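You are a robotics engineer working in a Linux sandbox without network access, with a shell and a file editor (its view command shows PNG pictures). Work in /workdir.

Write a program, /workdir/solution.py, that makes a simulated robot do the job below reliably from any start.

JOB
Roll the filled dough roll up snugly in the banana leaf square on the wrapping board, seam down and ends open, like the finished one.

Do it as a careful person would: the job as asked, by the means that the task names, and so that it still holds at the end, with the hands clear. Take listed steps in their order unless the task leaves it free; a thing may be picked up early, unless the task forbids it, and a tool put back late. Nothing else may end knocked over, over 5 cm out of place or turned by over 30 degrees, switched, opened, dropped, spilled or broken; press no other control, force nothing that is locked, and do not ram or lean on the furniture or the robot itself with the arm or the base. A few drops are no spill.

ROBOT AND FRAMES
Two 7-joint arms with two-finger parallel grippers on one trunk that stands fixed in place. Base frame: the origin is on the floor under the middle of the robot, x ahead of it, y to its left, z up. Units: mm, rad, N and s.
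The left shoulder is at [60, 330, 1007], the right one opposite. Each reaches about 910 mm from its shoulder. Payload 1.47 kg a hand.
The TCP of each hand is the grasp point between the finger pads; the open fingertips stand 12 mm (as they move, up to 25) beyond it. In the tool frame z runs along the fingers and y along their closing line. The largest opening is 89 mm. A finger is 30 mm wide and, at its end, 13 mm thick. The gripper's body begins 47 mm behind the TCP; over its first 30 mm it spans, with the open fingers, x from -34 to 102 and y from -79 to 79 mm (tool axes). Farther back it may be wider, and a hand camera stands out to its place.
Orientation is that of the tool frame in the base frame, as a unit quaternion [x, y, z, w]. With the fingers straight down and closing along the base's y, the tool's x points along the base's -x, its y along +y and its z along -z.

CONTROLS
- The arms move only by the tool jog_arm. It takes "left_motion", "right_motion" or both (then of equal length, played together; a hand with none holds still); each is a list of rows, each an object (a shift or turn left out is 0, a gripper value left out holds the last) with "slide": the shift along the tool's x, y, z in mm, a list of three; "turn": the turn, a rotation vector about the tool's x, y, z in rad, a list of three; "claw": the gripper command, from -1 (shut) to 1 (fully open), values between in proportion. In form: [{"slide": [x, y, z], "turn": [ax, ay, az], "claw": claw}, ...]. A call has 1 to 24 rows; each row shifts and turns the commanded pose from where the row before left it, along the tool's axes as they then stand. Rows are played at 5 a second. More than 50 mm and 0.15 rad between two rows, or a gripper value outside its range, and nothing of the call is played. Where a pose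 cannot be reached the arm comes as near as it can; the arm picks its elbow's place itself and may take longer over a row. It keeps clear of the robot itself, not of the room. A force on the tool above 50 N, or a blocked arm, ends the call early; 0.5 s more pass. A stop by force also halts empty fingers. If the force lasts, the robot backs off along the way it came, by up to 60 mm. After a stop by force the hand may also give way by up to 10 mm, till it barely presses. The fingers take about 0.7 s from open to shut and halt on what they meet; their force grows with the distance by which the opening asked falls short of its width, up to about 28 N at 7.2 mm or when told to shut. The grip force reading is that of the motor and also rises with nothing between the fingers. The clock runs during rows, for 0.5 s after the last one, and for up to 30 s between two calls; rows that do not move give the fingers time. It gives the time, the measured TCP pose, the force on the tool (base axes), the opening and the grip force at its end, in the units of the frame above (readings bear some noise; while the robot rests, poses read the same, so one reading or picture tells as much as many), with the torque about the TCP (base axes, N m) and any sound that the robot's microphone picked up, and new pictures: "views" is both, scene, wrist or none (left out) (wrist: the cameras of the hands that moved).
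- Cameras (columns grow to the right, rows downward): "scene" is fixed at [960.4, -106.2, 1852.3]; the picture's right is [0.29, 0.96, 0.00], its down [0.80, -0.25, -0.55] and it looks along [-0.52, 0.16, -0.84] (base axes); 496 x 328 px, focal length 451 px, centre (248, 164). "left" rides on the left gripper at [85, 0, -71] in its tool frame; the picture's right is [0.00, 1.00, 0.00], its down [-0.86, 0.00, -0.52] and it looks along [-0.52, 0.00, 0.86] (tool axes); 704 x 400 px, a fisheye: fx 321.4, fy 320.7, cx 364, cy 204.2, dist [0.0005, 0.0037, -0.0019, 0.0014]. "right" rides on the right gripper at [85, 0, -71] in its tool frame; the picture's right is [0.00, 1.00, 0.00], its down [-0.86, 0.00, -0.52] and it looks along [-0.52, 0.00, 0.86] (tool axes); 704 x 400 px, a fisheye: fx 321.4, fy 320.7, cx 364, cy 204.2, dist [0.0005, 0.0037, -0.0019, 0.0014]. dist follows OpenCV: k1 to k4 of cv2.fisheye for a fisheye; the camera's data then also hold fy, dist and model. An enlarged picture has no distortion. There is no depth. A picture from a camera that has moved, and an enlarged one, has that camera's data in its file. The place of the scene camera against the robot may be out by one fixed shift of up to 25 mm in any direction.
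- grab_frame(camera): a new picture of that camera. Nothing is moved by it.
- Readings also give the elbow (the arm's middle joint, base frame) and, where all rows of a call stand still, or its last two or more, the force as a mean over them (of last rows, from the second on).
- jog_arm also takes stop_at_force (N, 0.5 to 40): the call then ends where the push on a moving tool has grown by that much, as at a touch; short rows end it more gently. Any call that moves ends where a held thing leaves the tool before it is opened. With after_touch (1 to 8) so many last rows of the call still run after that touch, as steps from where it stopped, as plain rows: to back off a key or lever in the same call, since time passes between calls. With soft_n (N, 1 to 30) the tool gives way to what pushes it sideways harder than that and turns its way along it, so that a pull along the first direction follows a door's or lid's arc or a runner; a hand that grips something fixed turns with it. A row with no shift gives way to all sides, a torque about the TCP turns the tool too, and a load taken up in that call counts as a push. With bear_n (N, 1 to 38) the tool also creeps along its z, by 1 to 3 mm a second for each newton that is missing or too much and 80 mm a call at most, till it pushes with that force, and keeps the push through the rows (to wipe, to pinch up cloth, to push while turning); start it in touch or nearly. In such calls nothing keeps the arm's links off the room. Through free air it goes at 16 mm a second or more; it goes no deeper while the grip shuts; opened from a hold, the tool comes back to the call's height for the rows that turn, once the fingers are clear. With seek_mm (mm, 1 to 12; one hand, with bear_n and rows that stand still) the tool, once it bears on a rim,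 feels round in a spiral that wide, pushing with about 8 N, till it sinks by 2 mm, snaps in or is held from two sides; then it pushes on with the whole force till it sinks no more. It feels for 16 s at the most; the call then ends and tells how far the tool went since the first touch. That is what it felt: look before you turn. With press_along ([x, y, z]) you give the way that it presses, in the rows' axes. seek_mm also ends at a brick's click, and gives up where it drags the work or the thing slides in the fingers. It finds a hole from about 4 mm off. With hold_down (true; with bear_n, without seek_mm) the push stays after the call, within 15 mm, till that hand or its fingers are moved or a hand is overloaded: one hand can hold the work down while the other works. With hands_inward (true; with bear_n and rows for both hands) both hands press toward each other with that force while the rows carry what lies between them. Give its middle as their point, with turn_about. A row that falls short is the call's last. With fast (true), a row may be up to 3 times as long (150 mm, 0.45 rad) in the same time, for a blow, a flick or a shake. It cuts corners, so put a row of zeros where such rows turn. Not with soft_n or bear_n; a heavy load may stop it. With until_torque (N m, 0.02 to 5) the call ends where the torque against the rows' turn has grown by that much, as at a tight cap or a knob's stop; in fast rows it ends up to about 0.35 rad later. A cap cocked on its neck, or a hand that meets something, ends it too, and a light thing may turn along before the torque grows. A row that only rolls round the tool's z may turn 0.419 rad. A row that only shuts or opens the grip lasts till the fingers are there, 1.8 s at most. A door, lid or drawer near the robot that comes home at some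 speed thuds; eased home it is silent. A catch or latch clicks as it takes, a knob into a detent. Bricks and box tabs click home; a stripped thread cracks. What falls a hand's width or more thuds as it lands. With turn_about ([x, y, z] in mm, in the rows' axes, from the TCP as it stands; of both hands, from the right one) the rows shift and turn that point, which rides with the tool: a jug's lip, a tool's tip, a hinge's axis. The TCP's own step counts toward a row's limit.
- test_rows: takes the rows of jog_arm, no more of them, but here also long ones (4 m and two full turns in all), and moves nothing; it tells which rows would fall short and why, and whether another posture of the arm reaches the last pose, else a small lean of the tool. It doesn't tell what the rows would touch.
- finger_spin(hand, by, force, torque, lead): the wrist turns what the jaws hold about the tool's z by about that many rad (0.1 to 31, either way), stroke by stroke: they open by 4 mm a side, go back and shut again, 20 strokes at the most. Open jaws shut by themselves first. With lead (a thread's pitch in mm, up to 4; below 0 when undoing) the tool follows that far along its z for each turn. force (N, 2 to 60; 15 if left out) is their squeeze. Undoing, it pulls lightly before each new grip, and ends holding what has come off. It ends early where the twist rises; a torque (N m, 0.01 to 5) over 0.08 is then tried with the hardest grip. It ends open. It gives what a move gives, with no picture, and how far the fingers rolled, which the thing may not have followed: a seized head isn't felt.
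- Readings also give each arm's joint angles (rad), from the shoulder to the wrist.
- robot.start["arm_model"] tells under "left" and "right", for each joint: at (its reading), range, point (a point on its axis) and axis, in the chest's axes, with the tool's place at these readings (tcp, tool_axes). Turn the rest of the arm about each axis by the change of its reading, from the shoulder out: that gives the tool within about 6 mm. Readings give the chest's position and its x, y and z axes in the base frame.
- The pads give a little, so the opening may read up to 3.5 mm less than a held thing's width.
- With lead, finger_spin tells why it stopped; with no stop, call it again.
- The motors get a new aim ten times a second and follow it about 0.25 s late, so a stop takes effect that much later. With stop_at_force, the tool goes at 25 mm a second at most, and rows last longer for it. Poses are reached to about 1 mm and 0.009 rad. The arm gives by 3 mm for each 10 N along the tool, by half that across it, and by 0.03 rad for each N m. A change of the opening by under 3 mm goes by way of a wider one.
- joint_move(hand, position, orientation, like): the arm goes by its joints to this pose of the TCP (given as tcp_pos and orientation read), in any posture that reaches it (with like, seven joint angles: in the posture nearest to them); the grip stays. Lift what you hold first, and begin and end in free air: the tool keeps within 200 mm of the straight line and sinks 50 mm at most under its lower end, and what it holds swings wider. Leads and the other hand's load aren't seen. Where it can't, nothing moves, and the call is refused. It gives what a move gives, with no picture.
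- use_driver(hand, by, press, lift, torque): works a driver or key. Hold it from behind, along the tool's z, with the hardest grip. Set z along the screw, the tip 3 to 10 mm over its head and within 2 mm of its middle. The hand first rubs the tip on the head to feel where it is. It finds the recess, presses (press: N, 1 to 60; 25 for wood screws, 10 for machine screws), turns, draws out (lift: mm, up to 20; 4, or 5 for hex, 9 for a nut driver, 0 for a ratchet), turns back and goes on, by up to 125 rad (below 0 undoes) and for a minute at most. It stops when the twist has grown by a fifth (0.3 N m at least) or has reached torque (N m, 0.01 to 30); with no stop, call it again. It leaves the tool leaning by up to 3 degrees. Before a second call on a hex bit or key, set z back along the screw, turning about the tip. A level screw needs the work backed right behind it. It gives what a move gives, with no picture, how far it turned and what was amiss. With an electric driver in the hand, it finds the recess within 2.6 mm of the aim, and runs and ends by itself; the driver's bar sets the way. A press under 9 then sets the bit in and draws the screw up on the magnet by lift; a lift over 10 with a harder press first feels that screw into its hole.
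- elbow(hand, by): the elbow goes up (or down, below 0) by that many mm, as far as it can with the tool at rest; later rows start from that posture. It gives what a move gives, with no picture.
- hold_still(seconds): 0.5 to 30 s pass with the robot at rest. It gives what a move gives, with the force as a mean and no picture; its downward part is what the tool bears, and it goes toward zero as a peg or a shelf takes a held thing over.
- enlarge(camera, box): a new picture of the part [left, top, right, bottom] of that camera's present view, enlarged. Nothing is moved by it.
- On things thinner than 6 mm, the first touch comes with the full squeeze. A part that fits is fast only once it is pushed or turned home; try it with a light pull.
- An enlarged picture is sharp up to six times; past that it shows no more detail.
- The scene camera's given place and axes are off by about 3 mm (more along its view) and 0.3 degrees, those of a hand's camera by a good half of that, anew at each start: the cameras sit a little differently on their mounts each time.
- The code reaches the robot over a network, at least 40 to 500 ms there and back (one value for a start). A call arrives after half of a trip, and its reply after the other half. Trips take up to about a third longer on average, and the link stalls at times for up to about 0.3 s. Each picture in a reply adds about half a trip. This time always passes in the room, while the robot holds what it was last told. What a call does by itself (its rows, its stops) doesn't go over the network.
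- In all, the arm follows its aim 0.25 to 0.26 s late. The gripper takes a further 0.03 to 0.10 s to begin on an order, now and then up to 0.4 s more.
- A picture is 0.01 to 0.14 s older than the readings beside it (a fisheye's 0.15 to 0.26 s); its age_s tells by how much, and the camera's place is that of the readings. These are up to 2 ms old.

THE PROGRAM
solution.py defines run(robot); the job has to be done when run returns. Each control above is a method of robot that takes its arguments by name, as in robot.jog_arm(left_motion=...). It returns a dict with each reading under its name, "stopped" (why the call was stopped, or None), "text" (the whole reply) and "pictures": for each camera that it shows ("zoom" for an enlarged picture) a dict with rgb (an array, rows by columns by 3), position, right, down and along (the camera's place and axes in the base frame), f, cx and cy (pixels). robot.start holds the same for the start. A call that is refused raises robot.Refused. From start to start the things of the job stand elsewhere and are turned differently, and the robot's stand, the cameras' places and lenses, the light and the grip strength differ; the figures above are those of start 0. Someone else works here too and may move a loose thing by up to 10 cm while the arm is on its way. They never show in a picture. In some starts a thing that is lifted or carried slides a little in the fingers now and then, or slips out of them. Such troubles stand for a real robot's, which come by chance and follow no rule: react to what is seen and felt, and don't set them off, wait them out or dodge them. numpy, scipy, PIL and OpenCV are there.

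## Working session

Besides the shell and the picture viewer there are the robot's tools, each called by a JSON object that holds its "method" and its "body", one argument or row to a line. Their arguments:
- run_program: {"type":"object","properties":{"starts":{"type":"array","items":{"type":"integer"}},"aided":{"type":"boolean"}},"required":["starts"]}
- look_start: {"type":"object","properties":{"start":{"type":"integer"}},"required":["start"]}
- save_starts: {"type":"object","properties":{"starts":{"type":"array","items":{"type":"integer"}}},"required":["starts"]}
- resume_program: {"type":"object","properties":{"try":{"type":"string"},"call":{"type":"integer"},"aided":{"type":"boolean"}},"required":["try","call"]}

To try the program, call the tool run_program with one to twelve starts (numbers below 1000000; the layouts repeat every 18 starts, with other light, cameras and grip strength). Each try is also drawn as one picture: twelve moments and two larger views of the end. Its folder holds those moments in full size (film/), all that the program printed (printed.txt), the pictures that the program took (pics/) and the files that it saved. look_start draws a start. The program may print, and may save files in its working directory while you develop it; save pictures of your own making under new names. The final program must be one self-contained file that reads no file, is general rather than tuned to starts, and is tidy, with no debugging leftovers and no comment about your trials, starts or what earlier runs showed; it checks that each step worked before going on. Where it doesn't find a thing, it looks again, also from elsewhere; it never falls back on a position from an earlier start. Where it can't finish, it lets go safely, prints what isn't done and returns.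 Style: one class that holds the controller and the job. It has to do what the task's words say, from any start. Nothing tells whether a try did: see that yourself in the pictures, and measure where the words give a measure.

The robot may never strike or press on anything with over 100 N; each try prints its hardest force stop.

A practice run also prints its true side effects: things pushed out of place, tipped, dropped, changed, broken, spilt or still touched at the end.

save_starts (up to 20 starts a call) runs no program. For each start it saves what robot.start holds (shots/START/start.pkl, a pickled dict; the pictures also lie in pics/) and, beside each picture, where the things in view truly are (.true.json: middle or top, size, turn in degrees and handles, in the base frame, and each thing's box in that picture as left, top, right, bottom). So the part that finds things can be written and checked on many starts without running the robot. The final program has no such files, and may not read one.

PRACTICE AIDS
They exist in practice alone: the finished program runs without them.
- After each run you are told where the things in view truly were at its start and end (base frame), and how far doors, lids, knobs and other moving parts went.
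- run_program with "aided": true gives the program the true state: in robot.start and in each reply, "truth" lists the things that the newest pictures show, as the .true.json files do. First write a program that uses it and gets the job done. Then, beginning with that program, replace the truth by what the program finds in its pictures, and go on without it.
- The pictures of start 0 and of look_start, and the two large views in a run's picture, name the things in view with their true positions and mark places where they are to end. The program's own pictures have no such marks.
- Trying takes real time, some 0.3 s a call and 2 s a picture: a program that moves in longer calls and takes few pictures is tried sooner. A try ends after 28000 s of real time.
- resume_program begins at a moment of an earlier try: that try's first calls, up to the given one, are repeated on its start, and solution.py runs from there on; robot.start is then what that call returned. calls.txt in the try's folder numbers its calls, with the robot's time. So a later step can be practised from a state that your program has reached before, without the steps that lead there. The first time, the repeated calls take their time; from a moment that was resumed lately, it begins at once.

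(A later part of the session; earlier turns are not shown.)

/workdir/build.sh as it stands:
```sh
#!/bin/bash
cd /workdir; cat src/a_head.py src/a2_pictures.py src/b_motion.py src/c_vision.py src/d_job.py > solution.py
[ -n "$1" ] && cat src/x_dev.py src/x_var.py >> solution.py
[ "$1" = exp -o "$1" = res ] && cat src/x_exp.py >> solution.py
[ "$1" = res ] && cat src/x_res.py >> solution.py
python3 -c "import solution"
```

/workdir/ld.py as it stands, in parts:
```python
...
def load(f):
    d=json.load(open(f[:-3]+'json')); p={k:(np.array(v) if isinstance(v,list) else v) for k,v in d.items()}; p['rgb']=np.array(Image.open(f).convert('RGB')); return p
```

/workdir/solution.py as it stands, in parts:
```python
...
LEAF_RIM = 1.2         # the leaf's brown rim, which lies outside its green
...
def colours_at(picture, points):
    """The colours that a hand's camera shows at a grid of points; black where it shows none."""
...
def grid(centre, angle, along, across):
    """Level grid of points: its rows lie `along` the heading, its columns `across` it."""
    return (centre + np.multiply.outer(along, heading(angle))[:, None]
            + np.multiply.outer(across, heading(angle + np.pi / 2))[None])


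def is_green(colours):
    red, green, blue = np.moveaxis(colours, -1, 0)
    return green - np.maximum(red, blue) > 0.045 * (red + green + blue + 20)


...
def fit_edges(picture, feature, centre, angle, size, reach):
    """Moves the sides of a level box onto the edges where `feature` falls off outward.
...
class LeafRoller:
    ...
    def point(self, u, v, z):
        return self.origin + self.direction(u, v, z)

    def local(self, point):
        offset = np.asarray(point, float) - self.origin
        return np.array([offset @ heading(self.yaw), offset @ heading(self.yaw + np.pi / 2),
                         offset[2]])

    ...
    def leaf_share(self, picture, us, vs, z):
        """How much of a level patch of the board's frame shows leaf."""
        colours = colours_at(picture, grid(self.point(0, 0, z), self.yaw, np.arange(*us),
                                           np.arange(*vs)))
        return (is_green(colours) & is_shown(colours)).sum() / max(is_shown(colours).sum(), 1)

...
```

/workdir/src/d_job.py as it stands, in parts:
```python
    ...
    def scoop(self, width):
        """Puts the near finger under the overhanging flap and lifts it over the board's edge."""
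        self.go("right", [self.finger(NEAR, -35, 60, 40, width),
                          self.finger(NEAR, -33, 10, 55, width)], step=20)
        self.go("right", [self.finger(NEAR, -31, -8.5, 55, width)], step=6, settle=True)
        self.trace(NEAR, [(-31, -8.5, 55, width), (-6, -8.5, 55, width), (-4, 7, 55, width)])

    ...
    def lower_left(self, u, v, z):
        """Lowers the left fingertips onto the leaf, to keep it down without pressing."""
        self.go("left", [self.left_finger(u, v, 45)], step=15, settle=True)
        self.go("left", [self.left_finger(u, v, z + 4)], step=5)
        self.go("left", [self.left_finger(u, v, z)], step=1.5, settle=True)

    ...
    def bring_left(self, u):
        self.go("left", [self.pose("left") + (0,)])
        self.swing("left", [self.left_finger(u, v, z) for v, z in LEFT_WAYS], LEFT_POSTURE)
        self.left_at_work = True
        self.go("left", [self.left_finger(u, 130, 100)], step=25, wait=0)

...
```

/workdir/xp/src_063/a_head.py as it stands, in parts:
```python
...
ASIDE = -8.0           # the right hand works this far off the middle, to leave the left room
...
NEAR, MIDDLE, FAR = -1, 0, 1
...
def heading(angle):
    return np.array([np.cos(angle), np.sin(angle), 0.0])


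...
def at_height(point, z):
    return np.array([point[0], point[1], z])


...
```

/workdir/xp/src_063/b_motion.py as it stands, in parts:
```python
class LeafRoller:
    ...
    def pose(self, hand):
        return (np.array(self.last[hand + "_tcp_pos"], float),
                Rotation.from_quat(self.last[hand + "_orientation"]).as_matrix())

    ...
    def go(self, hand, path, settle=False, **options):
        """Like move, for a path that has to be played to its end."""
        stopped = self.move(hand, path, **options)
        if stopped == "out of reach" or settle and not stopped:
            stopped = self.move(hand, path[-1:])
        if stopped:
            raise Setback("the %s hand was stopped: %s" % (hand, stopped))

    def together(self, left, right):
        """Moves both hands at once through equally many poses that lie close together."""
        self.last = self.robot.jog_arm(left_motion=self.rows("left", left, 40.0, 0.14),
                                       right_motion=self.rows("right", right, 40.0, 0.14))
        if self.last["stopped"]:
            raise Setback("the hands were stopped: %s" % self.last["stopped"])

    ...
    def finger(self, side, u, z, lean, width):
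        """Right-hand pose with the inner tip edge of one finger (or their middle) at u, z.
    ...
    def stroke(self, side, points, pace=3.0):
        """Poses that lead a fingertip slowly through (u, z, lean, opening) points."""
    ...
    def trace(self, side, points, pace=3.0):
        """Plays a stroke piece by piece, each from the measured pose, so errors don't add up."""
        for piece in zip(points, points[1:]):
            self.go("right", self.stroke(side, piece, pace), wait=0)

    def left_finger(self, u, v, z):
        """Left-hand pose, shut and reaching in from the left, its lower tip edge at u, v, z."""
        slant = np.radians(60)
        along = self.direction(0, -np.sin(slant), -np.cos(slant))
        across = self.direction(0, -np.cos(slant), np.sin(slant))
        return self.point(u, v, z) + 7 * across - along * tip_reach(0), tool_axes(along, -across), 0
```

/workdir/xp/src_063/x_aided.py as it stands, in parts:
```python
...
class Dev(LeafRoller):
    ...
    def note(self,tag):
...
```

View /workdir/m.png

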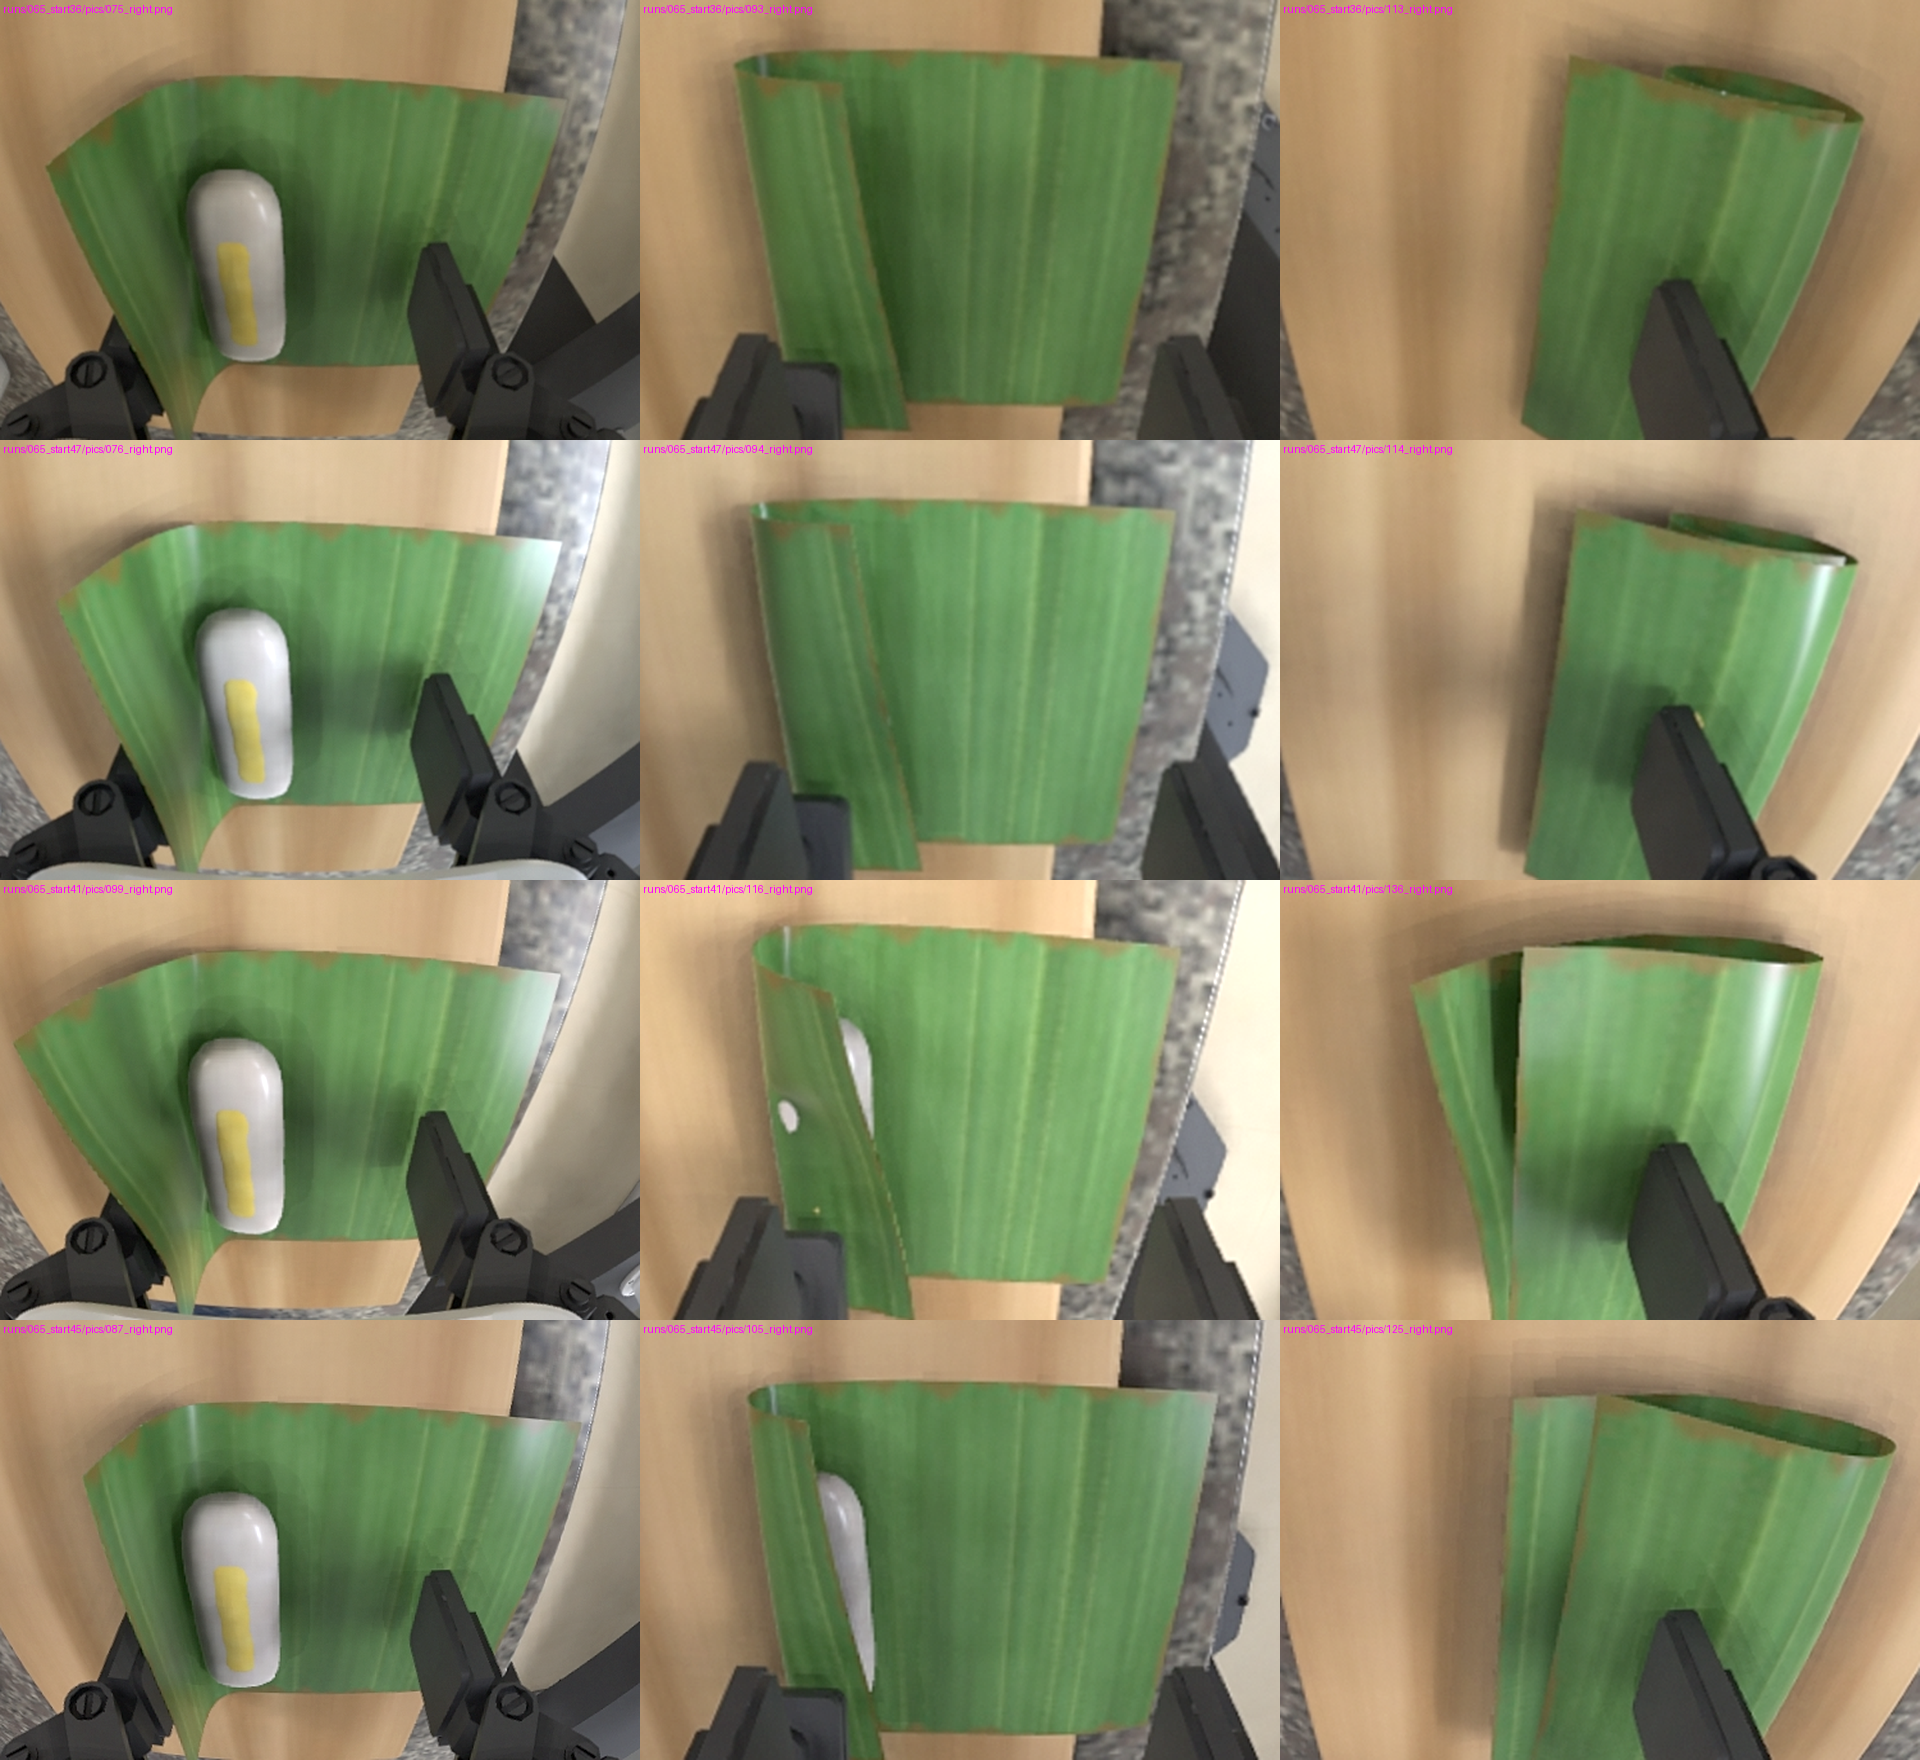

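```bash
cd /workdir; cat > fl2.py <<'E'
import pickle,glob,sys,numpy as np
from solution import *
for r in sum([sorted(glob.glob('runs/'+p)) for p in sys.argv[1].split(',')],[]):
    try:
        fd=sorted(glob.glob(r+'/k*_dough_on_leaf.pkl'))[0]; k=int(fd.split('/k')[1][:2]); L=lambda f:pickle.load(open(f,'rb'))
        sv=L(glob.glob(r+'/k%02d_*.pkl'%(k-1))[0]); dl=L(fd); ov=L(sorted(glob.glob(r+'/k*_overh.pkl'))[0])
    except Exception as e: continue
    o=LeafRoller.__new__(LeafRoller); o.origin=dl['origin']; o.yaw=dl['yaw']
    def st(d):
        t=d['truth']['banana leaf square']; P=np.array(sorted([o.local(c) for c in t['corners']],key=lambda p:(p[1]>0,p[0]))); D=d['truth'].get('filled dough roll')
        return P,o.local(D['centre']),t['top_z']-818,D['tilt']
    try: P0,D0,_,_=st(sv); P1,D1,t1,tl=st(dl); P2,D2,t2,tl2=st(ov)
    except Exception as e: continue
    cen,ang,size=fit_edges(dl['pic'],greenness,o.point(10,0,0),o.yaw,(60,115),10); eu=o.local(cen)[0]-size[0]/2-LEAF_RIM
    let=glob.glob(r+'/k*_let.pkl'); tail=st(L(sorted(let)[0]))[0][[1,3],0].mean()-D2[0] if let else 0
    end=[l for l in open(r+'/printed.txt') if l.startswith(('Beginning','The free'))]
    print(r[5:].ljust(12),'flap %.1f'%(D0[0]-P0[[0,2],0].mean()),'len %.0f'%(P0[[1,3],0].mean()-P0[[0,2],0].mean()),'| long %.1f (seen %.1f) D %.1f top %d tilt %d | overh long %.1f D %.1f top %d tilt %d tail %d share %.2f'%(D1[0]-P1[[0,2],0].mean(),ov['c'] or D1[0]-eu,D1[0],t1,tl,D2[0]-P2[[0,2],0].mean(),D2[0],t2,tl2,tail,o.leaf_share(ov['pic'],(D2[0]-8,D2[0]+6),(-32,0),22)),end[0][:40].strip() if end else '')
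E
python3 fl2.py '060*,061*,062*,063*'
```

```text
061_start0   flap 54.8 len 150 | long 95.8 (seen 74.3) D 74.8 top 45 tilt 4 | overh long 93.0 D 72.0 top 32 tilt 8 tail 47 share 1.00 
061_start10  flap 56.7 len 150 | long 91.3 (seen 71.1) D 72.4 top 57 tilt 9 | overh long 90.4 D 63.6 top 60 tilt 8 tail 27 share 0.30 
061_start12  flap 56.3 len 150 | long 90.0 (seen 73.4) D 73.4 top 48 tilt 4 | overh long 87.2 D 70.6 top 38 tilt 8 tail 60 share 0.98 
061_start14  flap 57.2 len 150 | long 91.7 (seen 72.0) D 73.4 top 49 tilt 7 | overh long 91.7 D 73.4 top 31 tilt 7 tail 42 share 0.99 
061_start15  flap 55.0 len 150 | long 95.7 (seen 73.6) D 73.7 top 44 tilt 3 | overh long 95.7 D 73.7 top 32 tilt 3 tail 53 share 1.00 
061_start22  flap 54.8 len 150 | long 91.9 (seen 72.5) D 71.7 top 49 tilt 9 | overh long 91.9 D 71.7 top 32 tilt 9 tail 42 share 1.00 
061_start25  flap 57.5 len 150 | long 91.8 (seen 72.4) D 73.1 top 49 tilt 7 | overh long 91.8 D 73.1 top 31 tilt 6 tail 41 share 1.00 
061_start27  flap 54.1 len 149 | long 96.0 (seen 73.4) D 73.2 top 45 tilt 3 | overh long 96.0 D 73.2 top 35 tilt 3 tail 52 share 1.00 
061_start33  flap 58.5 len 150 | long 91.1 (seen 72.5) D 73.1 top 49 tilt 2 | overh long 87.2 D 69.5 top 34 tilt 12 tail 40 share 1.00 
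061_start4   flap 54.8 len 150 | long 95.8 (seen 72.9) D 73.2 top 44 tilt 1 | overh long 95.8 D 73.2 top 32 tilt 2 tail 53 share 1.00 
061_start5   flap 56.9 len 150 | long 93.3 (seen 72.2) D 72.4 top 45 tilt 10 | overh long 93.5 D 72.4 top 28 tilt 8 tail 51 share 1.00 
061_start6   flap 55.1 len 150 | long 93.0 (seen 73.1) D 72.9 top 47 tilt 7 | overh long 93.0 D 72.9 top 31 tilt 7 tail 44 share 1.00 
062_start1   flap 54.7 len 149 | long 97.6 (seen 75.5) D 75.8 top 44 tilt 7 | overh long 97.6 D 75.8 top 33 tilt 6 tail 45 share 1.00 
062_start11  flap 53.7 len 150 | long 96.9 (seen 76.5) D 76.7 top 44 tilt 1 | overh long 96.9 D 76.7 top 36 tilt 1 tail 50 share 0.70 
062_start12  flap 53.8 len 150 | long 92.7 (seen 72.8) D 72.5 top 48 tilt 9 | overh long 92.7 D 72.5 top 31 tilt 9 tail 44 share 1.00 
062_start15  flap 53.8 len 150 | long 96.1 (seen 74.1) D 74.5 top 44 tilt 6 | overh long 95.4 D 74.2 top 27 tilt 3 tail 53 share 0.85 
062_start16  flap 53.8 len 150 | long 91.2 (seen 73.9) D 73.6 top 48 tilt 1 | overh long 89.3 D 72.9 top 30 tilt 4 tail 39 share 1.00 
062_start17  flap 57.6 len 151 | long 90.2 (seen 71.9) D 72.6 top 49 tilt 3 | overh long 90.1 D 72.6 top 35 tilt 3 tail 53 share 1.00 
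062_start2   flap 55.2 len 150 | long 91.2 (seen 72.9) D 72.4 top 48 tilt 7 | overh long 91.2 D 71.0 top 29 tilt 8 tail 39 share 0.99 
062_start3   flap 54.5 len 150 | long 90.7 (seen 73.0) D 73.8 top 52 tilt 4 | overh long 89.4 D 73.1 top 29 tilt 3 tail 36 share 1.00 
062_start4   flap 54.5 len 150 | long 97.2 (seen 72.1) D 72.9 top 43 tilt 6 | overh long 97.2 D 72.9 top 29 tilt 6 tail 47 share 1.00 
062_start5   flap 57.6 len 150 | long 91.1 (seen 71.8) D 72.0 top 48 tilt 5 | overh long 91.1 D 72.0 top 35 tilt 5 tail 55 share 1.00 
062_start6   flap 54.7 len 150 | long 90.3 (seen 71.2) D 71.6 top 49 tilt 2 | overh long 89.7 D 72.7 top 24 tilt 2 tail 34 share 0.82 
063_start0   flap 57.6 len 150 | long 90.2 (seen 87.1) D 72.2 top 50 tilt 2 | overh long 90.2 D 72.2 top 32 tilt 2 tail 40 share 1.00 
063_start10  flap 56.3 len 150 | long 91.6 (seen 89.7) D 73.6 top 49 tilt 6 | overh long 91.6 D 73.6 top 33 tilt 6 tail 38 share 1.00 
063_start11  flap 57.3 len 150 | long 93.0 (seen 90.6) D 72.2 top 47 tilt 9 | overh long 93.0 D 72.2 top 31 tilt 9 tail 39 share 1.00 
063_start12  flap 56.2 len 150 | long 96.3 (seen 94.8) D 75.9 top 46 tilt 1 | overh long 96.6 D 76.6 top 33 tilt 3 tail 43 share 0.99 
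063_start15  flap 54.9 len 150 | long 92.1 (seen 92.4) D 73.1 top 47 tilt 8 | overh long 92.1 D 73.1 top 34 tilt 8 tail 39 share 1.00 
063_start17  flap 54.1 len 148 | long 90.9 (seen 91.4) D 72.3 top 46 tilt 7 | overh long 90.5 D 72.3 top 34 tilt 7 tail 21 share 1.00 Beginning anew: trial.
063_start2   flap 54.8 len 150 | long 91.9 (seen 91.8) D 72.5 top 49 tilt 8 | overh long 91.9 D 72.5 top 33 tilt 9 tail 36 share 1.00 
063_start3   flap 55.9 len 150 | long 91.5 (seen 90.4) D 73.8 top 51 tilt 7 | overh long 91.9 D 73.8 top 33 tilt 7 tail 38 share 1.00 The free end has sprung out; turning it
063_start4   flap 54.1 len 150 | long 92.7 (seen 90.7) D 73.3 top 48 tilt 7 | overh long 92.7 D 73.3 top 32 tilt 6 tail 43 share 1.00 
063_start5   flap 57.8 len 150 | long 92.5 (seen 88.4) D 72.6 top 47 tilt 7 | overh long 92.5 D 72.6 top 30 tilt 7 tail 37 share 1.00 
063_start6   flap 57.7 len 150 | long 96.6 (seen 92.2) D 73.2 top 44 tilt 2 | overh long 96.6 D 73.2 top 31 tilt 2 tail 38 share 1.00 
063_start9   flap 54.1 len 150 | long 96.6 (seen 93.2) D 73.2 top 43 tilt 2 | overh long 96.6 D 73.2 top 33 tilt 2 tail 40 share 1.00 
```

```bash
cd /workdir; for n in 41 45; do grep -n grab_frame runs/065_start$n/calls.txt | tr '\n' ';'; grep test_rows runs/065_start$n/calls.txt; done
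cat > src/x_exp.py <<'E'
ARC=[(-50, 9, 55), (-43, 22, 45), (-32, 32, 35), (-20, 36, 25), (-11, 32, 20), (-6, 23, 18)]
class Dev(Dev):
    def survey(self): return LeafRoller.survey(self)
    def refold(self,c):
        self.go("right", self.stroke(FAR, [(c + 18, 6, 0, 70), (c + 19, 17, 0, 70)]), wait=0)
        self.aside = ASIDE
        self.go("right", [self.finger(FAR, c + 19, 19, 0, 70)], step=4, wait=0)
        self.trace(FAR, [(c + 19, 19, 0, 70), (c + 13, 25, 0, 70), (c + 3, 24, 0, 70), (c - 5, 22, 0, 70)])
        self.note('fold')
        self.bring_left(c + 10)
        self.lower_left(c + 10, 19, 20)
        self.note('kept')
        self.go("right", [self.finger(FAR, c - 4, 60, 0, 70)], step=10, wait=2)
        self.note('overh')
    def arc(self,c):
        self.aside = 0.0
        self.go("right", [self.finger(NEAR, -35, 90, 10, 80)])
        self.scoop(80)
        P=[(-4,7,55,80)]+[(c+u,z,l,80) for u,z,l in ARC]
        for i in range(len(P)-1):
            self.trace(NEAR,P[i:i+2])
            if i>=2: self.note('arc%d'%i)
        lefts = np.linspace((c + 10, 19, 20), (c + 12, 64, 21), 7)[1:]
        rights = np.linspace((c - 6, 23, 18, 80), (c - 5, 22.5, 15, 80), 7)[1:]
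        self.together([self.left_finger(*left) for left in lefts], [self.finger(NEAR, *right) for right in rights])
        self.note('out')
        self.go("left", [self.left_finger(c + 25, 95, 50)], step=20, wait=2); self.note('left2','left',True)
    def resume(self,c):
        self.refold(c); self.arc(c)
        # what the leaf does when it is let go
        self.go('right',[self.finger(NEAR,c-20,40,20,80),self.finger(NEAR,c-60,45,20,80),self.finger(MIDDLE,c,80,0,80)],step=8,wait=3); self.note('free'); self.note('left4','left',True)
E
cat > src/x_res.py <<'E'
def run(robot):
    d=Dev(robot); p,R=d.pose('right'); d.yaw=np.arctan2(-R[1,1],-R[0,1]); d.origin=at_height(p-56*heading(d.yaw),818.); d.turned=True; d.spin=d.yaw-np.pi
    d.rest_axes=np.diag([-1.,1,-1]); d.rest_posture=d.last['left_joint angles']; d.leaf=(d.point(-20,0,0),d.yaw)
    d.note('start'); d.c=c=d.local(d.T['filled dough roll']['centre'])[0]-.5
    try: d.resume(c)
    except Setback as e: print('SETBACK',e); d.note('fail')
E
./build.sh res
```

```text
3:3 4.6 s grab_frame;7:7 18.5 s grab_frame;10:10 25.9 s grab_frame;12:12 27.9 s grab_frame;14:14 32.6 s grab_frame;16:16 36.0 s grab_frame;24:24 51.8 s grab_frame;26:26 53.7 s grab_frame;32:32 63.8 s grab_frame;34:34 66.2 s grab_frame;36:36 69.6 s grab_frame;38:38 72.5 s grab_frame;46:46 84.5 s grab_frame;52:52 92.6 s grab_frame;60:60 111.2 s grab_frame;79:79 148.6 s grab_frame;94:94 172.8 s grab_frame;111:111 201.5 s grab_frame;137:137 254.4 s grab_frame;139:139 257.0 s grab_frame;141:141 260.1 s grab_frame;143:143 263.6 s grab_frame;145:145 268.2 s grab_frame;151:151 279.6 s grab_frame;153:153 282.2 s grab_frame;155:155 285.4 s grab_frame;157:157 289.0 s grab_frame;159:159 293.4 s grab_frame;96 174.5 s test_rows
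3:3 5.2 s grab_frame;7:7 19.5 s grab_frame;10:10 27.3 s grab_frame;12:12 29.6 s grab_frame;14:14 34.6 s grab_frame;16:16 40.7 s grab_frame;22:22 50.8 s grab_frame;24:24 54.1 s grab_frame;33:33 71.7 s grab_frame;39:39 81.0 s grab_frame;47:47 101.3 s grab_frame;67:67 144.0 s grab_frame;82:82 170.4 s grab_frame;99:99 201.7 s grab_frame;125:125 264.7 s grab_frame;133:133 282.7 s grab_frame;135:135 285.6 s grab_frame;137:137 288.8 s grab_frame;139:139 292.5 s grab_frame;141:141 297.3 s grab_frame;147:147 309.0 s grab_frame;149:149 311.8 s grab_frame;151:151 315.2 s grab_frame;153:153 318.8 s grab_frame;155:155 323.5 s grab_frame;84 172.4 s test_rows
```

{"method": "resume_program", "body": {
  "try": "065_start41",
  "call": 79,
  "aided": true
}}

```text
start 41: the program ran to its end; ended at 204 s after 41 calls; force stops 0; side effects: none; picture: runs/066_start41/film.png
truly, at the start (base frame, mm): banana leaf square middle [652.0, -128.0, 818.0]; filled dough roll middle [389.0, -14.0, 808.0], turned -65.0 degrees; blue saucer middle [470.0, 39.0, 808.0], turned 135.0 degrees; starch tub lid middle [728.0, 92.0, 897.0], turned 135.0 degrees; steel mixing bowl middle [651.0, 297.0, 845.0], turned 135.0 degrees; wrapping board middle [654.0, -125.0, 809.0], turned -38.0 degrees; starch tub middle [728.0, 92.0, 850.0], turned 135.0 degrees
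truly, at the end (base frame, mm): banana leaf square middle [631.0, -154.0, 824.0]; filled dough roll middle [636.0, -143.0, 827.0], turned 141.0 degrees; wrapping board middle [654.0, -125.0, 809.0], turned -38.0 degrees; blue saucer middle [470.0, 39.0, 808.0], turned 135.0 degrees; starch tub lid middle [728.0, 92.0, 897.0], turned 135.0 degrees; starch tub middle [728.0, 92.0, 850.0], turned 135.0 degrees; finished leaf roll middle [817.0, -308.0, 815.0], turned -53.0 degrees; white saucer middle [817.0, -308.0, 808.0], turned 135.0 degrees; steel mixing bowl middle [651.0, 297.0, 845.0], turned 135.0 degrees; bean tub lid middle [824.0, 209.0, 897.0], turned 135.0 degrees; bean tub middle [824.0, 209.0, 850.0], turned 135.0 degrees
start  t146 (-7 -69 0) (98 -58 51) (-19 45 -1) (93 58 48) top 51 D [71.6 -0.4  9. ] y-1 t4
fold   t153 (-7 -69 0) (88 -59 11) (-19 45 -1) (82 56 9) top 39 D [69.4 -0.9  9. ] y-1 t5
kept   t168 (-7 -69 0) (92 -58 3) (-19 45 -1) (85 56 6) top 26 D [70.8 -1.   9. ] y-1 t4
overh  t171 (-7 -69 0) (92 -58 3) (-19 45 -1) (85 56 6) top 26 D [70.8 -1.   9. ] y-1 t4
arc2   t188 (25 -69 57) (92 -58 3) (24 45 70) (85 56 6) top 70 D [70.8 -1.   9. ] y-1 t4
arc3   t190 (46 -65 25) (92 -58 3) (47 55 20) (85 56 6) top 69 D [70.8 -1.   9. ] y-1 t3
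arc4   t192 (49 -64 19) (92 -58 2) (46 55 19) (85 56 6) top 66 D [71.6 -0.4  9. ] y-1 t5
arc5   t194 (46 -64 7) (92 -58 2) (44 52 5) (84 57 6) top 58 D [70.8 -1.   9. ] y-1 t4
out    t196 (50 -63 13) (96 -64 22) (44 51 4) (97 51 21) top 22 D [70.8 -1.   9. ] y-1 t3
free   t202 (-7 -69 -1) (129 -55 34) (-18 45 -4) (123 59 26) top 34 D [70.8 -1.   9. ] y-1 t4
```

{"method": "resume_program", "body": {
  "try": "065_start45",
  "call": 67,
  "aided": true
}}

```text
start 45: the program ran to its end; ended at 205 s after 41 calls; force stops 0; side effects: none; picture: runs/067_start45/film.png
truly, at the start (base frame, mm): banana leaf square middle [615.0, -148.0, 818.0]; filled dough roll middle [461.0, 132.0, 813.0], turned 16.0 degrees; blue saucer middle [468.0, 86.0, 808.0], turned 129.0 degrees; wrapping board middle [617.0, -146.0, 809.0], turned -47.0 degrees; steel mixing bowl middle [615.0, 262.0, 845.0], turned 135.0 degrees; starch tub lid middle [693.0, 57.0, 897.0], turned 135.0 degrees
truly, at the end (base frame, mm): banana leaf square middle [587.0, -173.0, 823.0]; filled dough roll middle [601.0, -164.0, 827.0], turned -55.0 degrees; wrapping board middle [617.0, -146.0, 809.0], turned -47.0 degrees; starch tub lid middle [693.0, 57.0, 897.0], turned 135.0 degrees; starch tub middle [693.0, 57.0, 850.0], turned 135.0 degrees; blue saucer middle [468.0, 86.0, 808.0], turned 129.0 degrees; finished leaf roll middle [781.0, -343.0, 815.0], turned -53.0 degrees; white saucer middle [781.0, -343.0, 808.0], turned 135.0 degrees; steel mixing bowl middle [615.0, 262.0, 845.0], turned 135.0 degrees; bean tub lid middle [788.0, 173.0, 897.0], turned 135.0 degrees; bean tub middle [788.0, 173.0, 850.0], turned 135.0 degrees
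start  t139 (-20 -56 -3) (93 -59 44) (-17 59 0) (95 56 45) top 45 D [71.3 -0.4  9. ] y1 t6
fold   t148 (-21 -55 -3) (85 -59 11) (-17 59 0) (88 56 5) top 26 D [71.3 -0.4  9. ] y1 t6
kept   t165 (-21 -55 -3) (84 -58 11) (-17 59 0) (88 56 3) top 27 D [71.3 -0.4  9. ] y1 t6
overh  t167 (-21 -55 -3) (84 -58 5) (-17 59 0) (88 57 3) top 32 D [71.3 -0.4  9. ] y1 t6
arc2   t186 (22 -55 70) (85 -58 10) (22 59 67) (88 57 3) top 70 D [71.3 -0.4  9. ] y1 t6
arc3   t189 (44 -57 17) (85 -58 10) (46 58 22) (88 57 3) top 67 D [71.3 -0.4  9. ] y1 t6
arc4   t191 (43 -58 14) (85 -58 10) (48 58 16) (88 57 2) top 68 D [71.3 -0.4  9. ] y1 t6
arc5   t193 (43 -58 6) (87 -58 8) (46 58 3) (88 57 3) top 58 D [71.3 -0.4  9. ] y1 t6
out    t196 (45 -57 10) (98 -54 41) (44 58 2) (88 56 3) top 55 D [71.3 -0.4  9. ] y1 t6
free   t203 (-18 -55 -9) (123 -60 22) (-14 61 -1) (121 55 29) top 29 D [71.3 -0.4  9. ] y1 t6
```

```bash
cd /workdir; ls -d runs/06[6-9]*
```

```text
runs/066_start41
runs/067_start45
```

```bash
cd /workdir; cat > sq.py <<'E'
import pickle,glob,sys,numpy as np
from PIL import Image,ImageDraw
rs=sum([sorted(glob.glob('runs/'+p)) for p in sys.argv[1].split(',')],[]); tags=sys.argv[2].split(',') if len(sys.argv)>2 else None
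fs=[f for r in rs for f in sorted(glob.glob(r+'/k*.pkl')) if not tags or any(f.split('/')[-1][4:].startswith(t) for t in tags)]
per=int(sys.argv[3]) if len(sys.argv)>3 else 4; W=1880//per; H=W*3//4; N=Image.new('RGB',(W*per,H*-(-len(fs)//per)))
for i,f in enumerate(fs):
    d=pickle.load(open(f,'rb')); im=d['pic']['rgb']; im=im[:,100:630] if 'left' in f else im[40:400,150:630]
    m=Image.fromarray(np.clip(255*(im/255*1.2)**.8,0,255).astype('u1')).resize((W,H),Image.LANCZOS); ImageDraw.Draw(m).text((3,3),f[5:],fill=(255,0,255)); N.paste(m,(i%per*W,i//per*H))
N.save('m.png')
E
python3 sq.py '066*,067*' start,fold,overh,arc3,arc4,arc5,out,left2,free,left4 5
```

```text
(no output)
```

View /workdir/m.png

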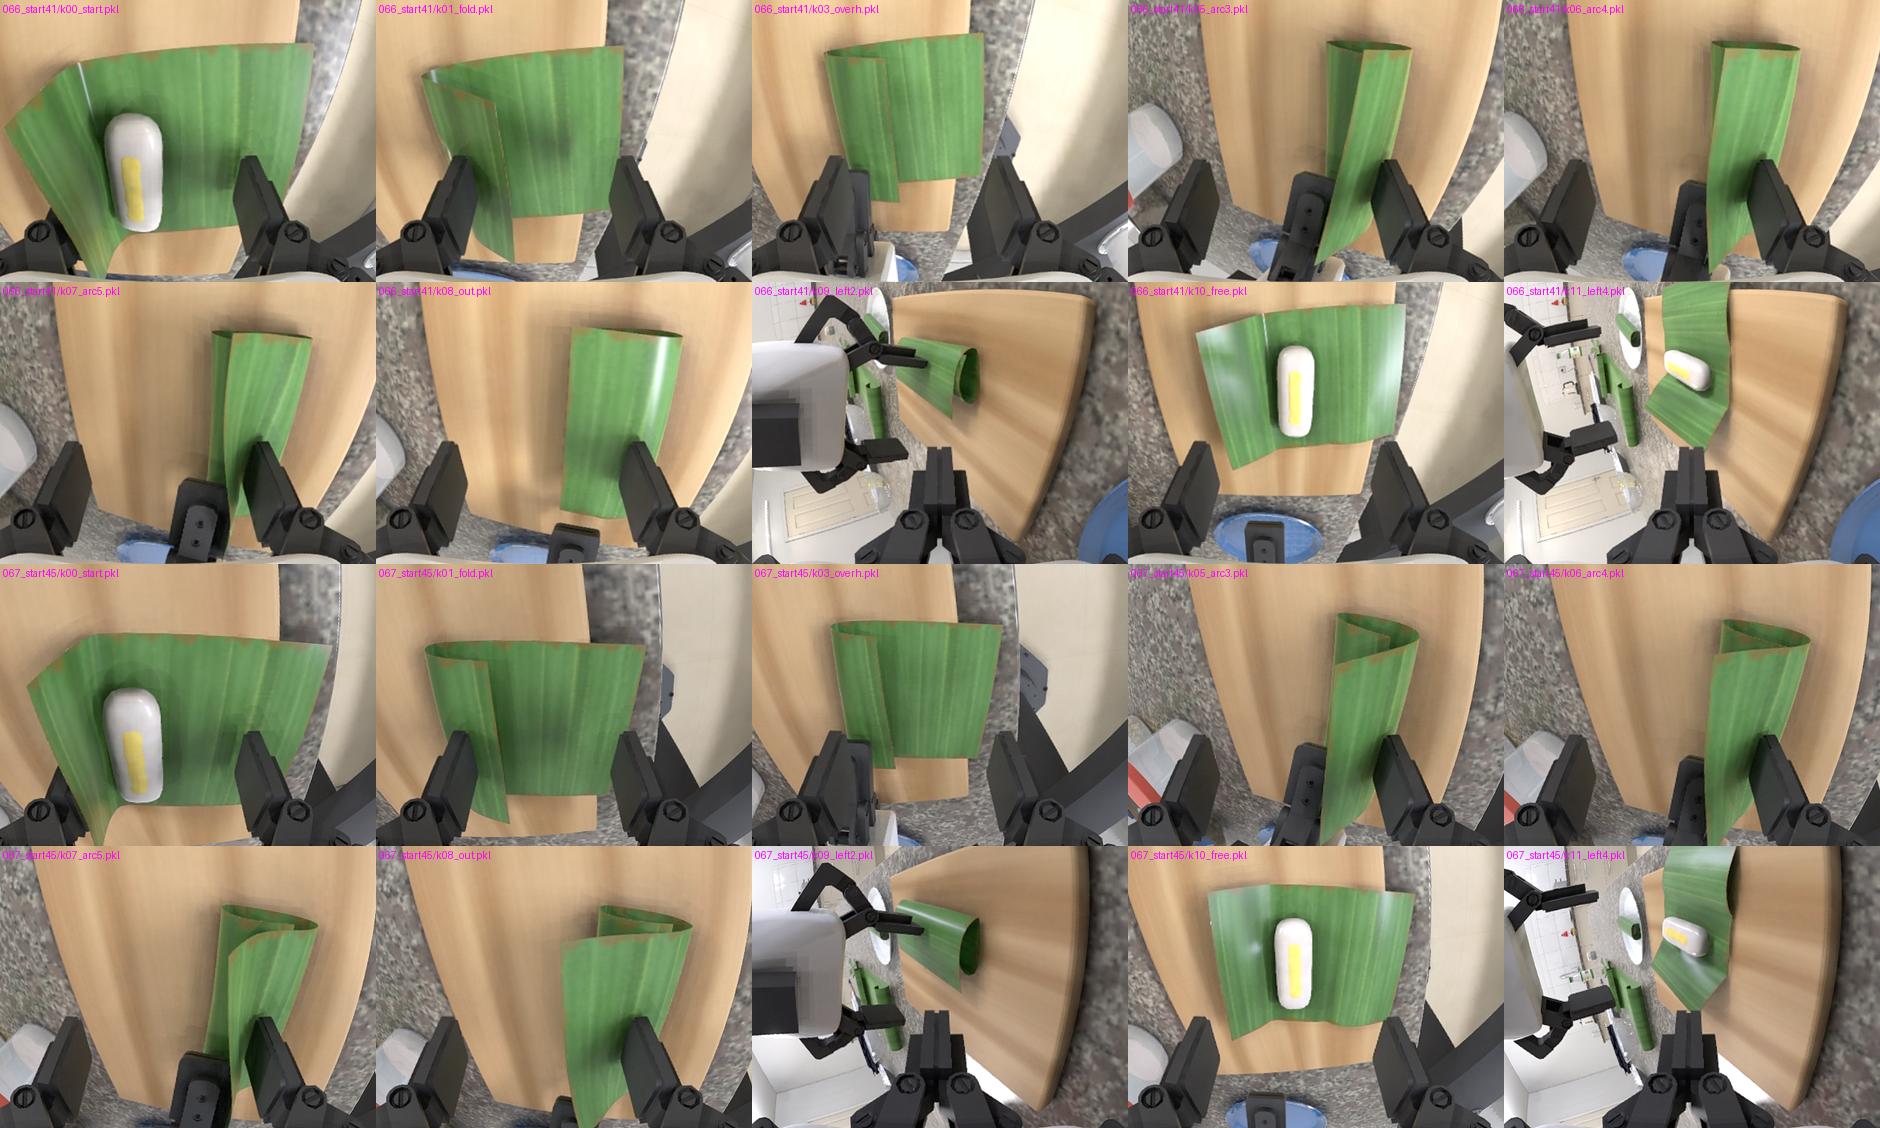

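```bash
cd /workdir; python3 - <<'E'
import pickle,glob,numpy as np
from solution import *
from PIL import Image,ImageDraw
fs=sorted(glob.glob('runs/06[0-3]*/k*_down.pkl'))+sorted(glob.glob('runs/06[67]*/k*_out.pkl'))
W,H=235,200; per=8; N=Image.new('RGB',(W*per,H*-(-len(fs)//per)))
for i,f in enumerate(fs):
    d=pickle.load(open(f,'rb')); o=LeafRoller.__new__(LeafRoller); o.origin=d['origin']; o.yaw=d['yaw']; c=d['c'] or d['truth'] and o.local(d['truth']['filled dough roll']['centre'])[0]
    us=c+np.linspace(75,-42,W); vs=np.linspace(-75,25,H)
    im=colours_at(d['pic'],grid(o.point(0,0,20),o.yaw,us,vs)).transpose(1,0,2)
    g=is_green(colours_at(d['pic'],grid(o.point(0,0,20),o.yaw,c+np.arange(0,75),np.arange(-48,-20)))).mean(1)>.3
    m=Image.fromarray(np.clip(255*(im/255*1.2)**.8,0,255).astype('u1')); D=ImageDraw.Draw(m); D.text((3,3),f[5:].split('/')[0]+' %d'%(np.where(g)[0].max() if g.any() else -1),fill=(255,0,255)); x=(75-40)*2; D.line([(x,20),(x,H)],fill=(255,0,0)); N.paste(m,(i%per*W,i//per*H))
N.save('m.png')
ims=[Image.open('runs/065_start44/pics/%s_right.png'%n).crop((200,50,560,330)).resize((720,560),Image.LANCZOS) for n in ('124','158','226')]
N=Image.new('RGB',(1880,560)); [N.paste(m,(i*620,0)) for i,m in enumerate(ims)]; N.point(lambda v:min(255,255*(v/255*1.2)**.8)).save('m1.png')
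E
```

```text
(no output)
```

View /workdir/m.png

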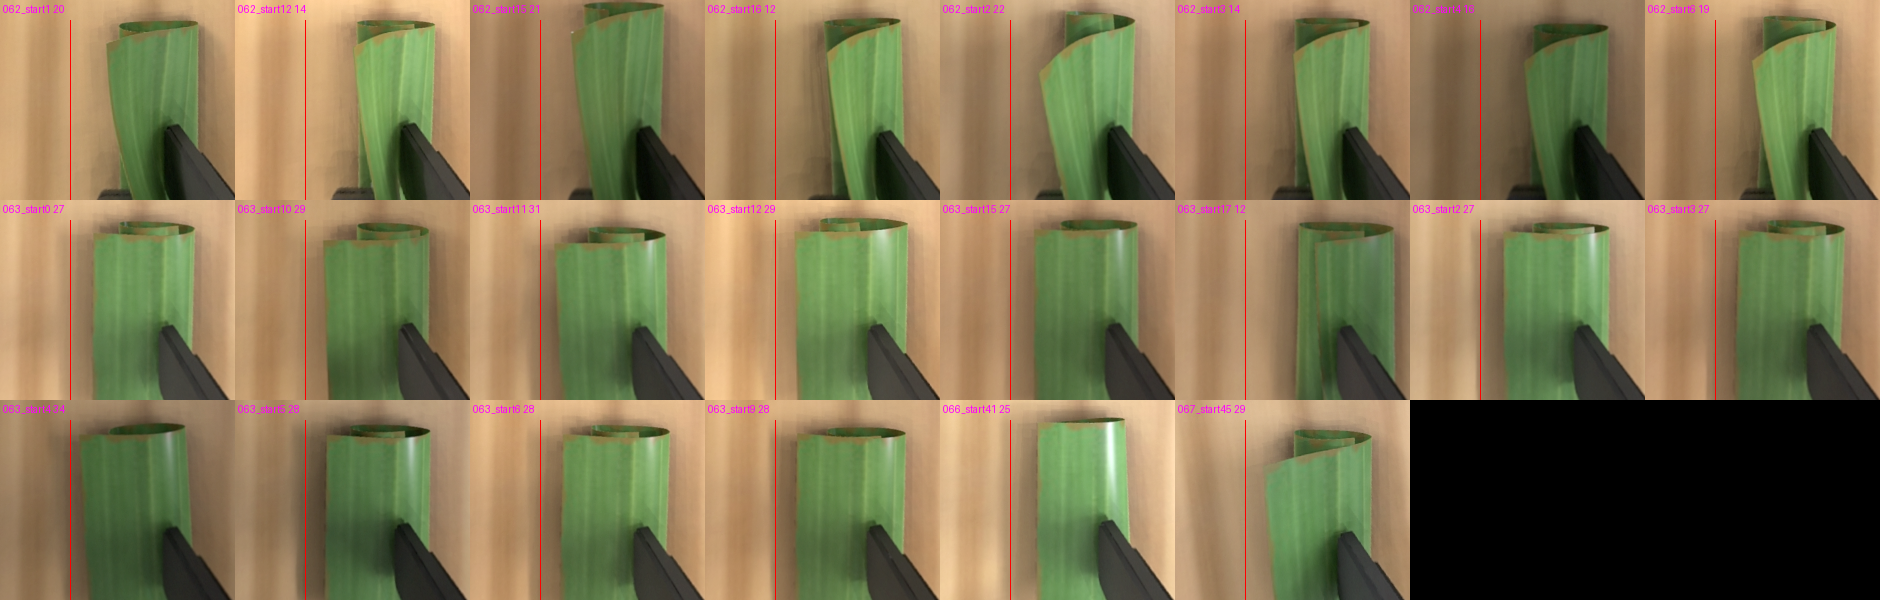

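View /workdir/m1.png

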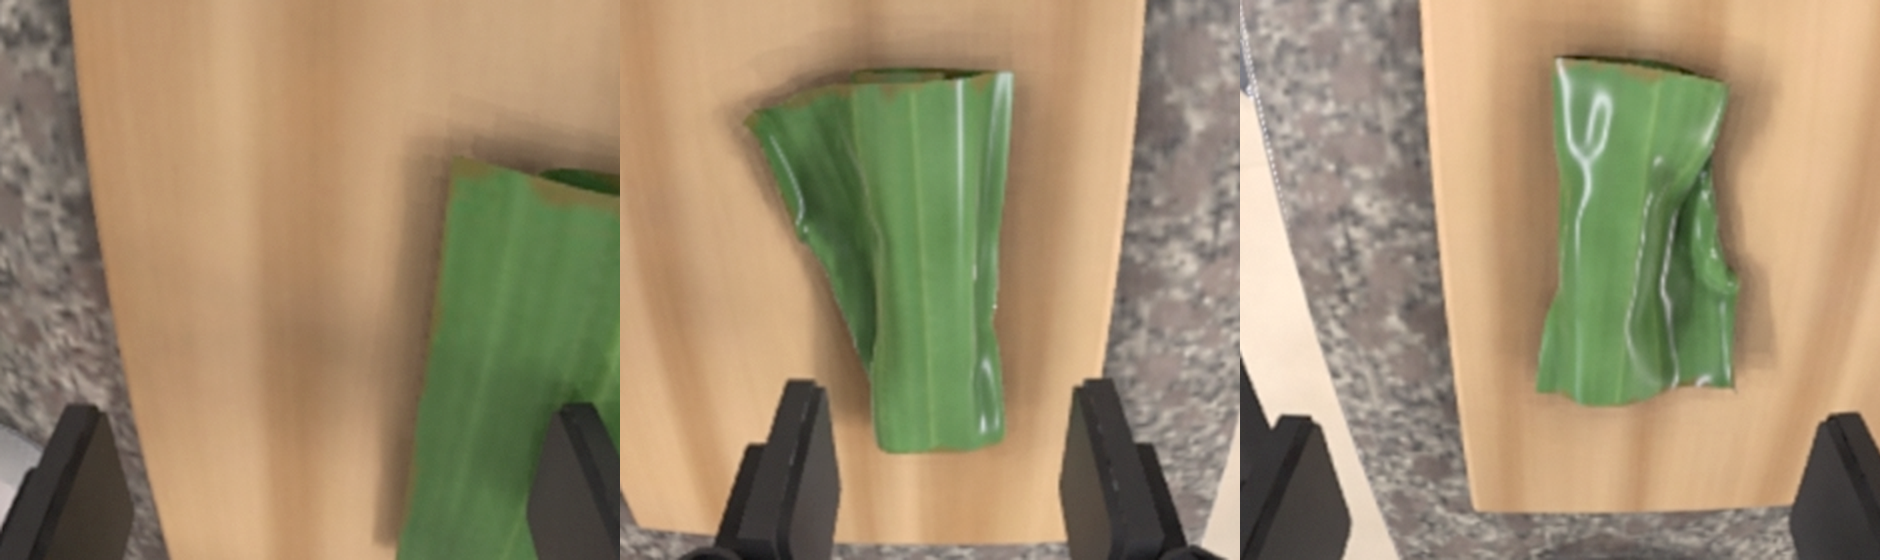

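```bash
cd /workdir; ls runs/065_start41/film; head -3 runs/065_start41/calls.txt; grep -h REACH runs/06*/printed.txt runs/059*/printed.txt | head; grep -l REACH runs/05[5-9]*/printed.txt runs/06*/printed.txt; grep STOP runs/06[0-3]*/printed.txt | grep -v pick_dough | cut -c1-200 | head -30
```

```text
00_0s.png
01_25s.png
02_45s.png
03_64s.png
04_82s.png
05_106s.png
06_130s.png
07_155s.png
08_184s.png
09_220s.png
10_260s.png
11_301s.png
1 3.0 s jog_arm
2 4.4 s jog_arm
3 4.6 s grab_frame
   REACH right [  1.  -2. -15.] [0.428, 0.911, 0.091, 0.442, -0.073, 1.784, -1.772] go
   REACH right [ -2.  -1. -17.] [0.412, 0.929, 0.15, 0.419, -0.12, 1.799, -1.761] go
   REACH right [ -3.  -1. -15.] [0.414, 0.932, 0.148, 0.407, -0.12, 1.808, -1.759] go
   REACH right [ -0.   2. -26.] [0.426, 0.986, 0.15, 0.339, -0.131, 1.82, -1.768] look_from
   REACH right [82.  9.  0.] [0.517, 1.522, -0.073, -0.07, 0.073, 1.689, 0.318] go
   REACH right [82.  9.  0.] [0.518, 1.52, -0.073, -0.07, 0.073, 1.689, 0.318] go
   REACH right [-112.   45.   54.] [0.164, 1.094, 0.017, 0.372, -0.017, 1.674, -1.829] look_from
   REACH right [-111.   44.   53.] [0.162, 1.093, 0.019, 0.377, -0.017, 1.667, -1.831] look_from
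runs/059_start5/printed.txt
runs/060_start32/printed.txt
runs/061_start14/printed.txt
runs/062_start0/printed.txt
runs/060_start29/printed.txt:   STOP t48 stopped in row 7 (right hand): the held thing left the tool; the comma carry lay_dough
runs/060_start32/printed.txt:   STOP t50 out of reach go look_from
runs/060_start32/printed.txt:   STOP t127 out of reach go look_from
runs/060_start32/printed.txt:   STOP t128 out of reach go look_from
runs/061_start10/printed.txt:   STOP t256 stopped in row 2 (right hand): the held thing left the tool; the comma carry set_on_seam
runs/061_start12/printed.txt:   STOP t204 stopped in row 2 (right hand): the held thing left the tool; the comma carry set_on_seam
runs/061_start14/printed.txt:   STOP t62 out of reach look_from wide_views
runs/061_start33/printed.txt:   STOP t55 stopped in row 8 (right hand): the held thing left the tool; the comma carry lay_dough
runs/062_start0/printed.txt:   STOP t182 out of reach go slide_leaf
runs/062_start0/printed.txt:   STOP t183 out of reach go slide_leaf
runs/062_start6/printed.txt:   STOP t53 stopped in row 9 (right hand): the held thing left the tool; the comma carry lay_dough
runs/062_start6/printed.txt:   STOP t217 stopped in row 2 (right hand): the held thing left the tool; the comma carry set_on_seam
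runs/063_start15/printed.txt:   STOP t82 stopped in row 7 (right hand): the held thing left the tool; the comma carry lay_dough
runs/063_start17/printed.txt:   STOP t344 stopped in row 2 (right hand): the held thing left the tool; the comma carry set_on_seam
```

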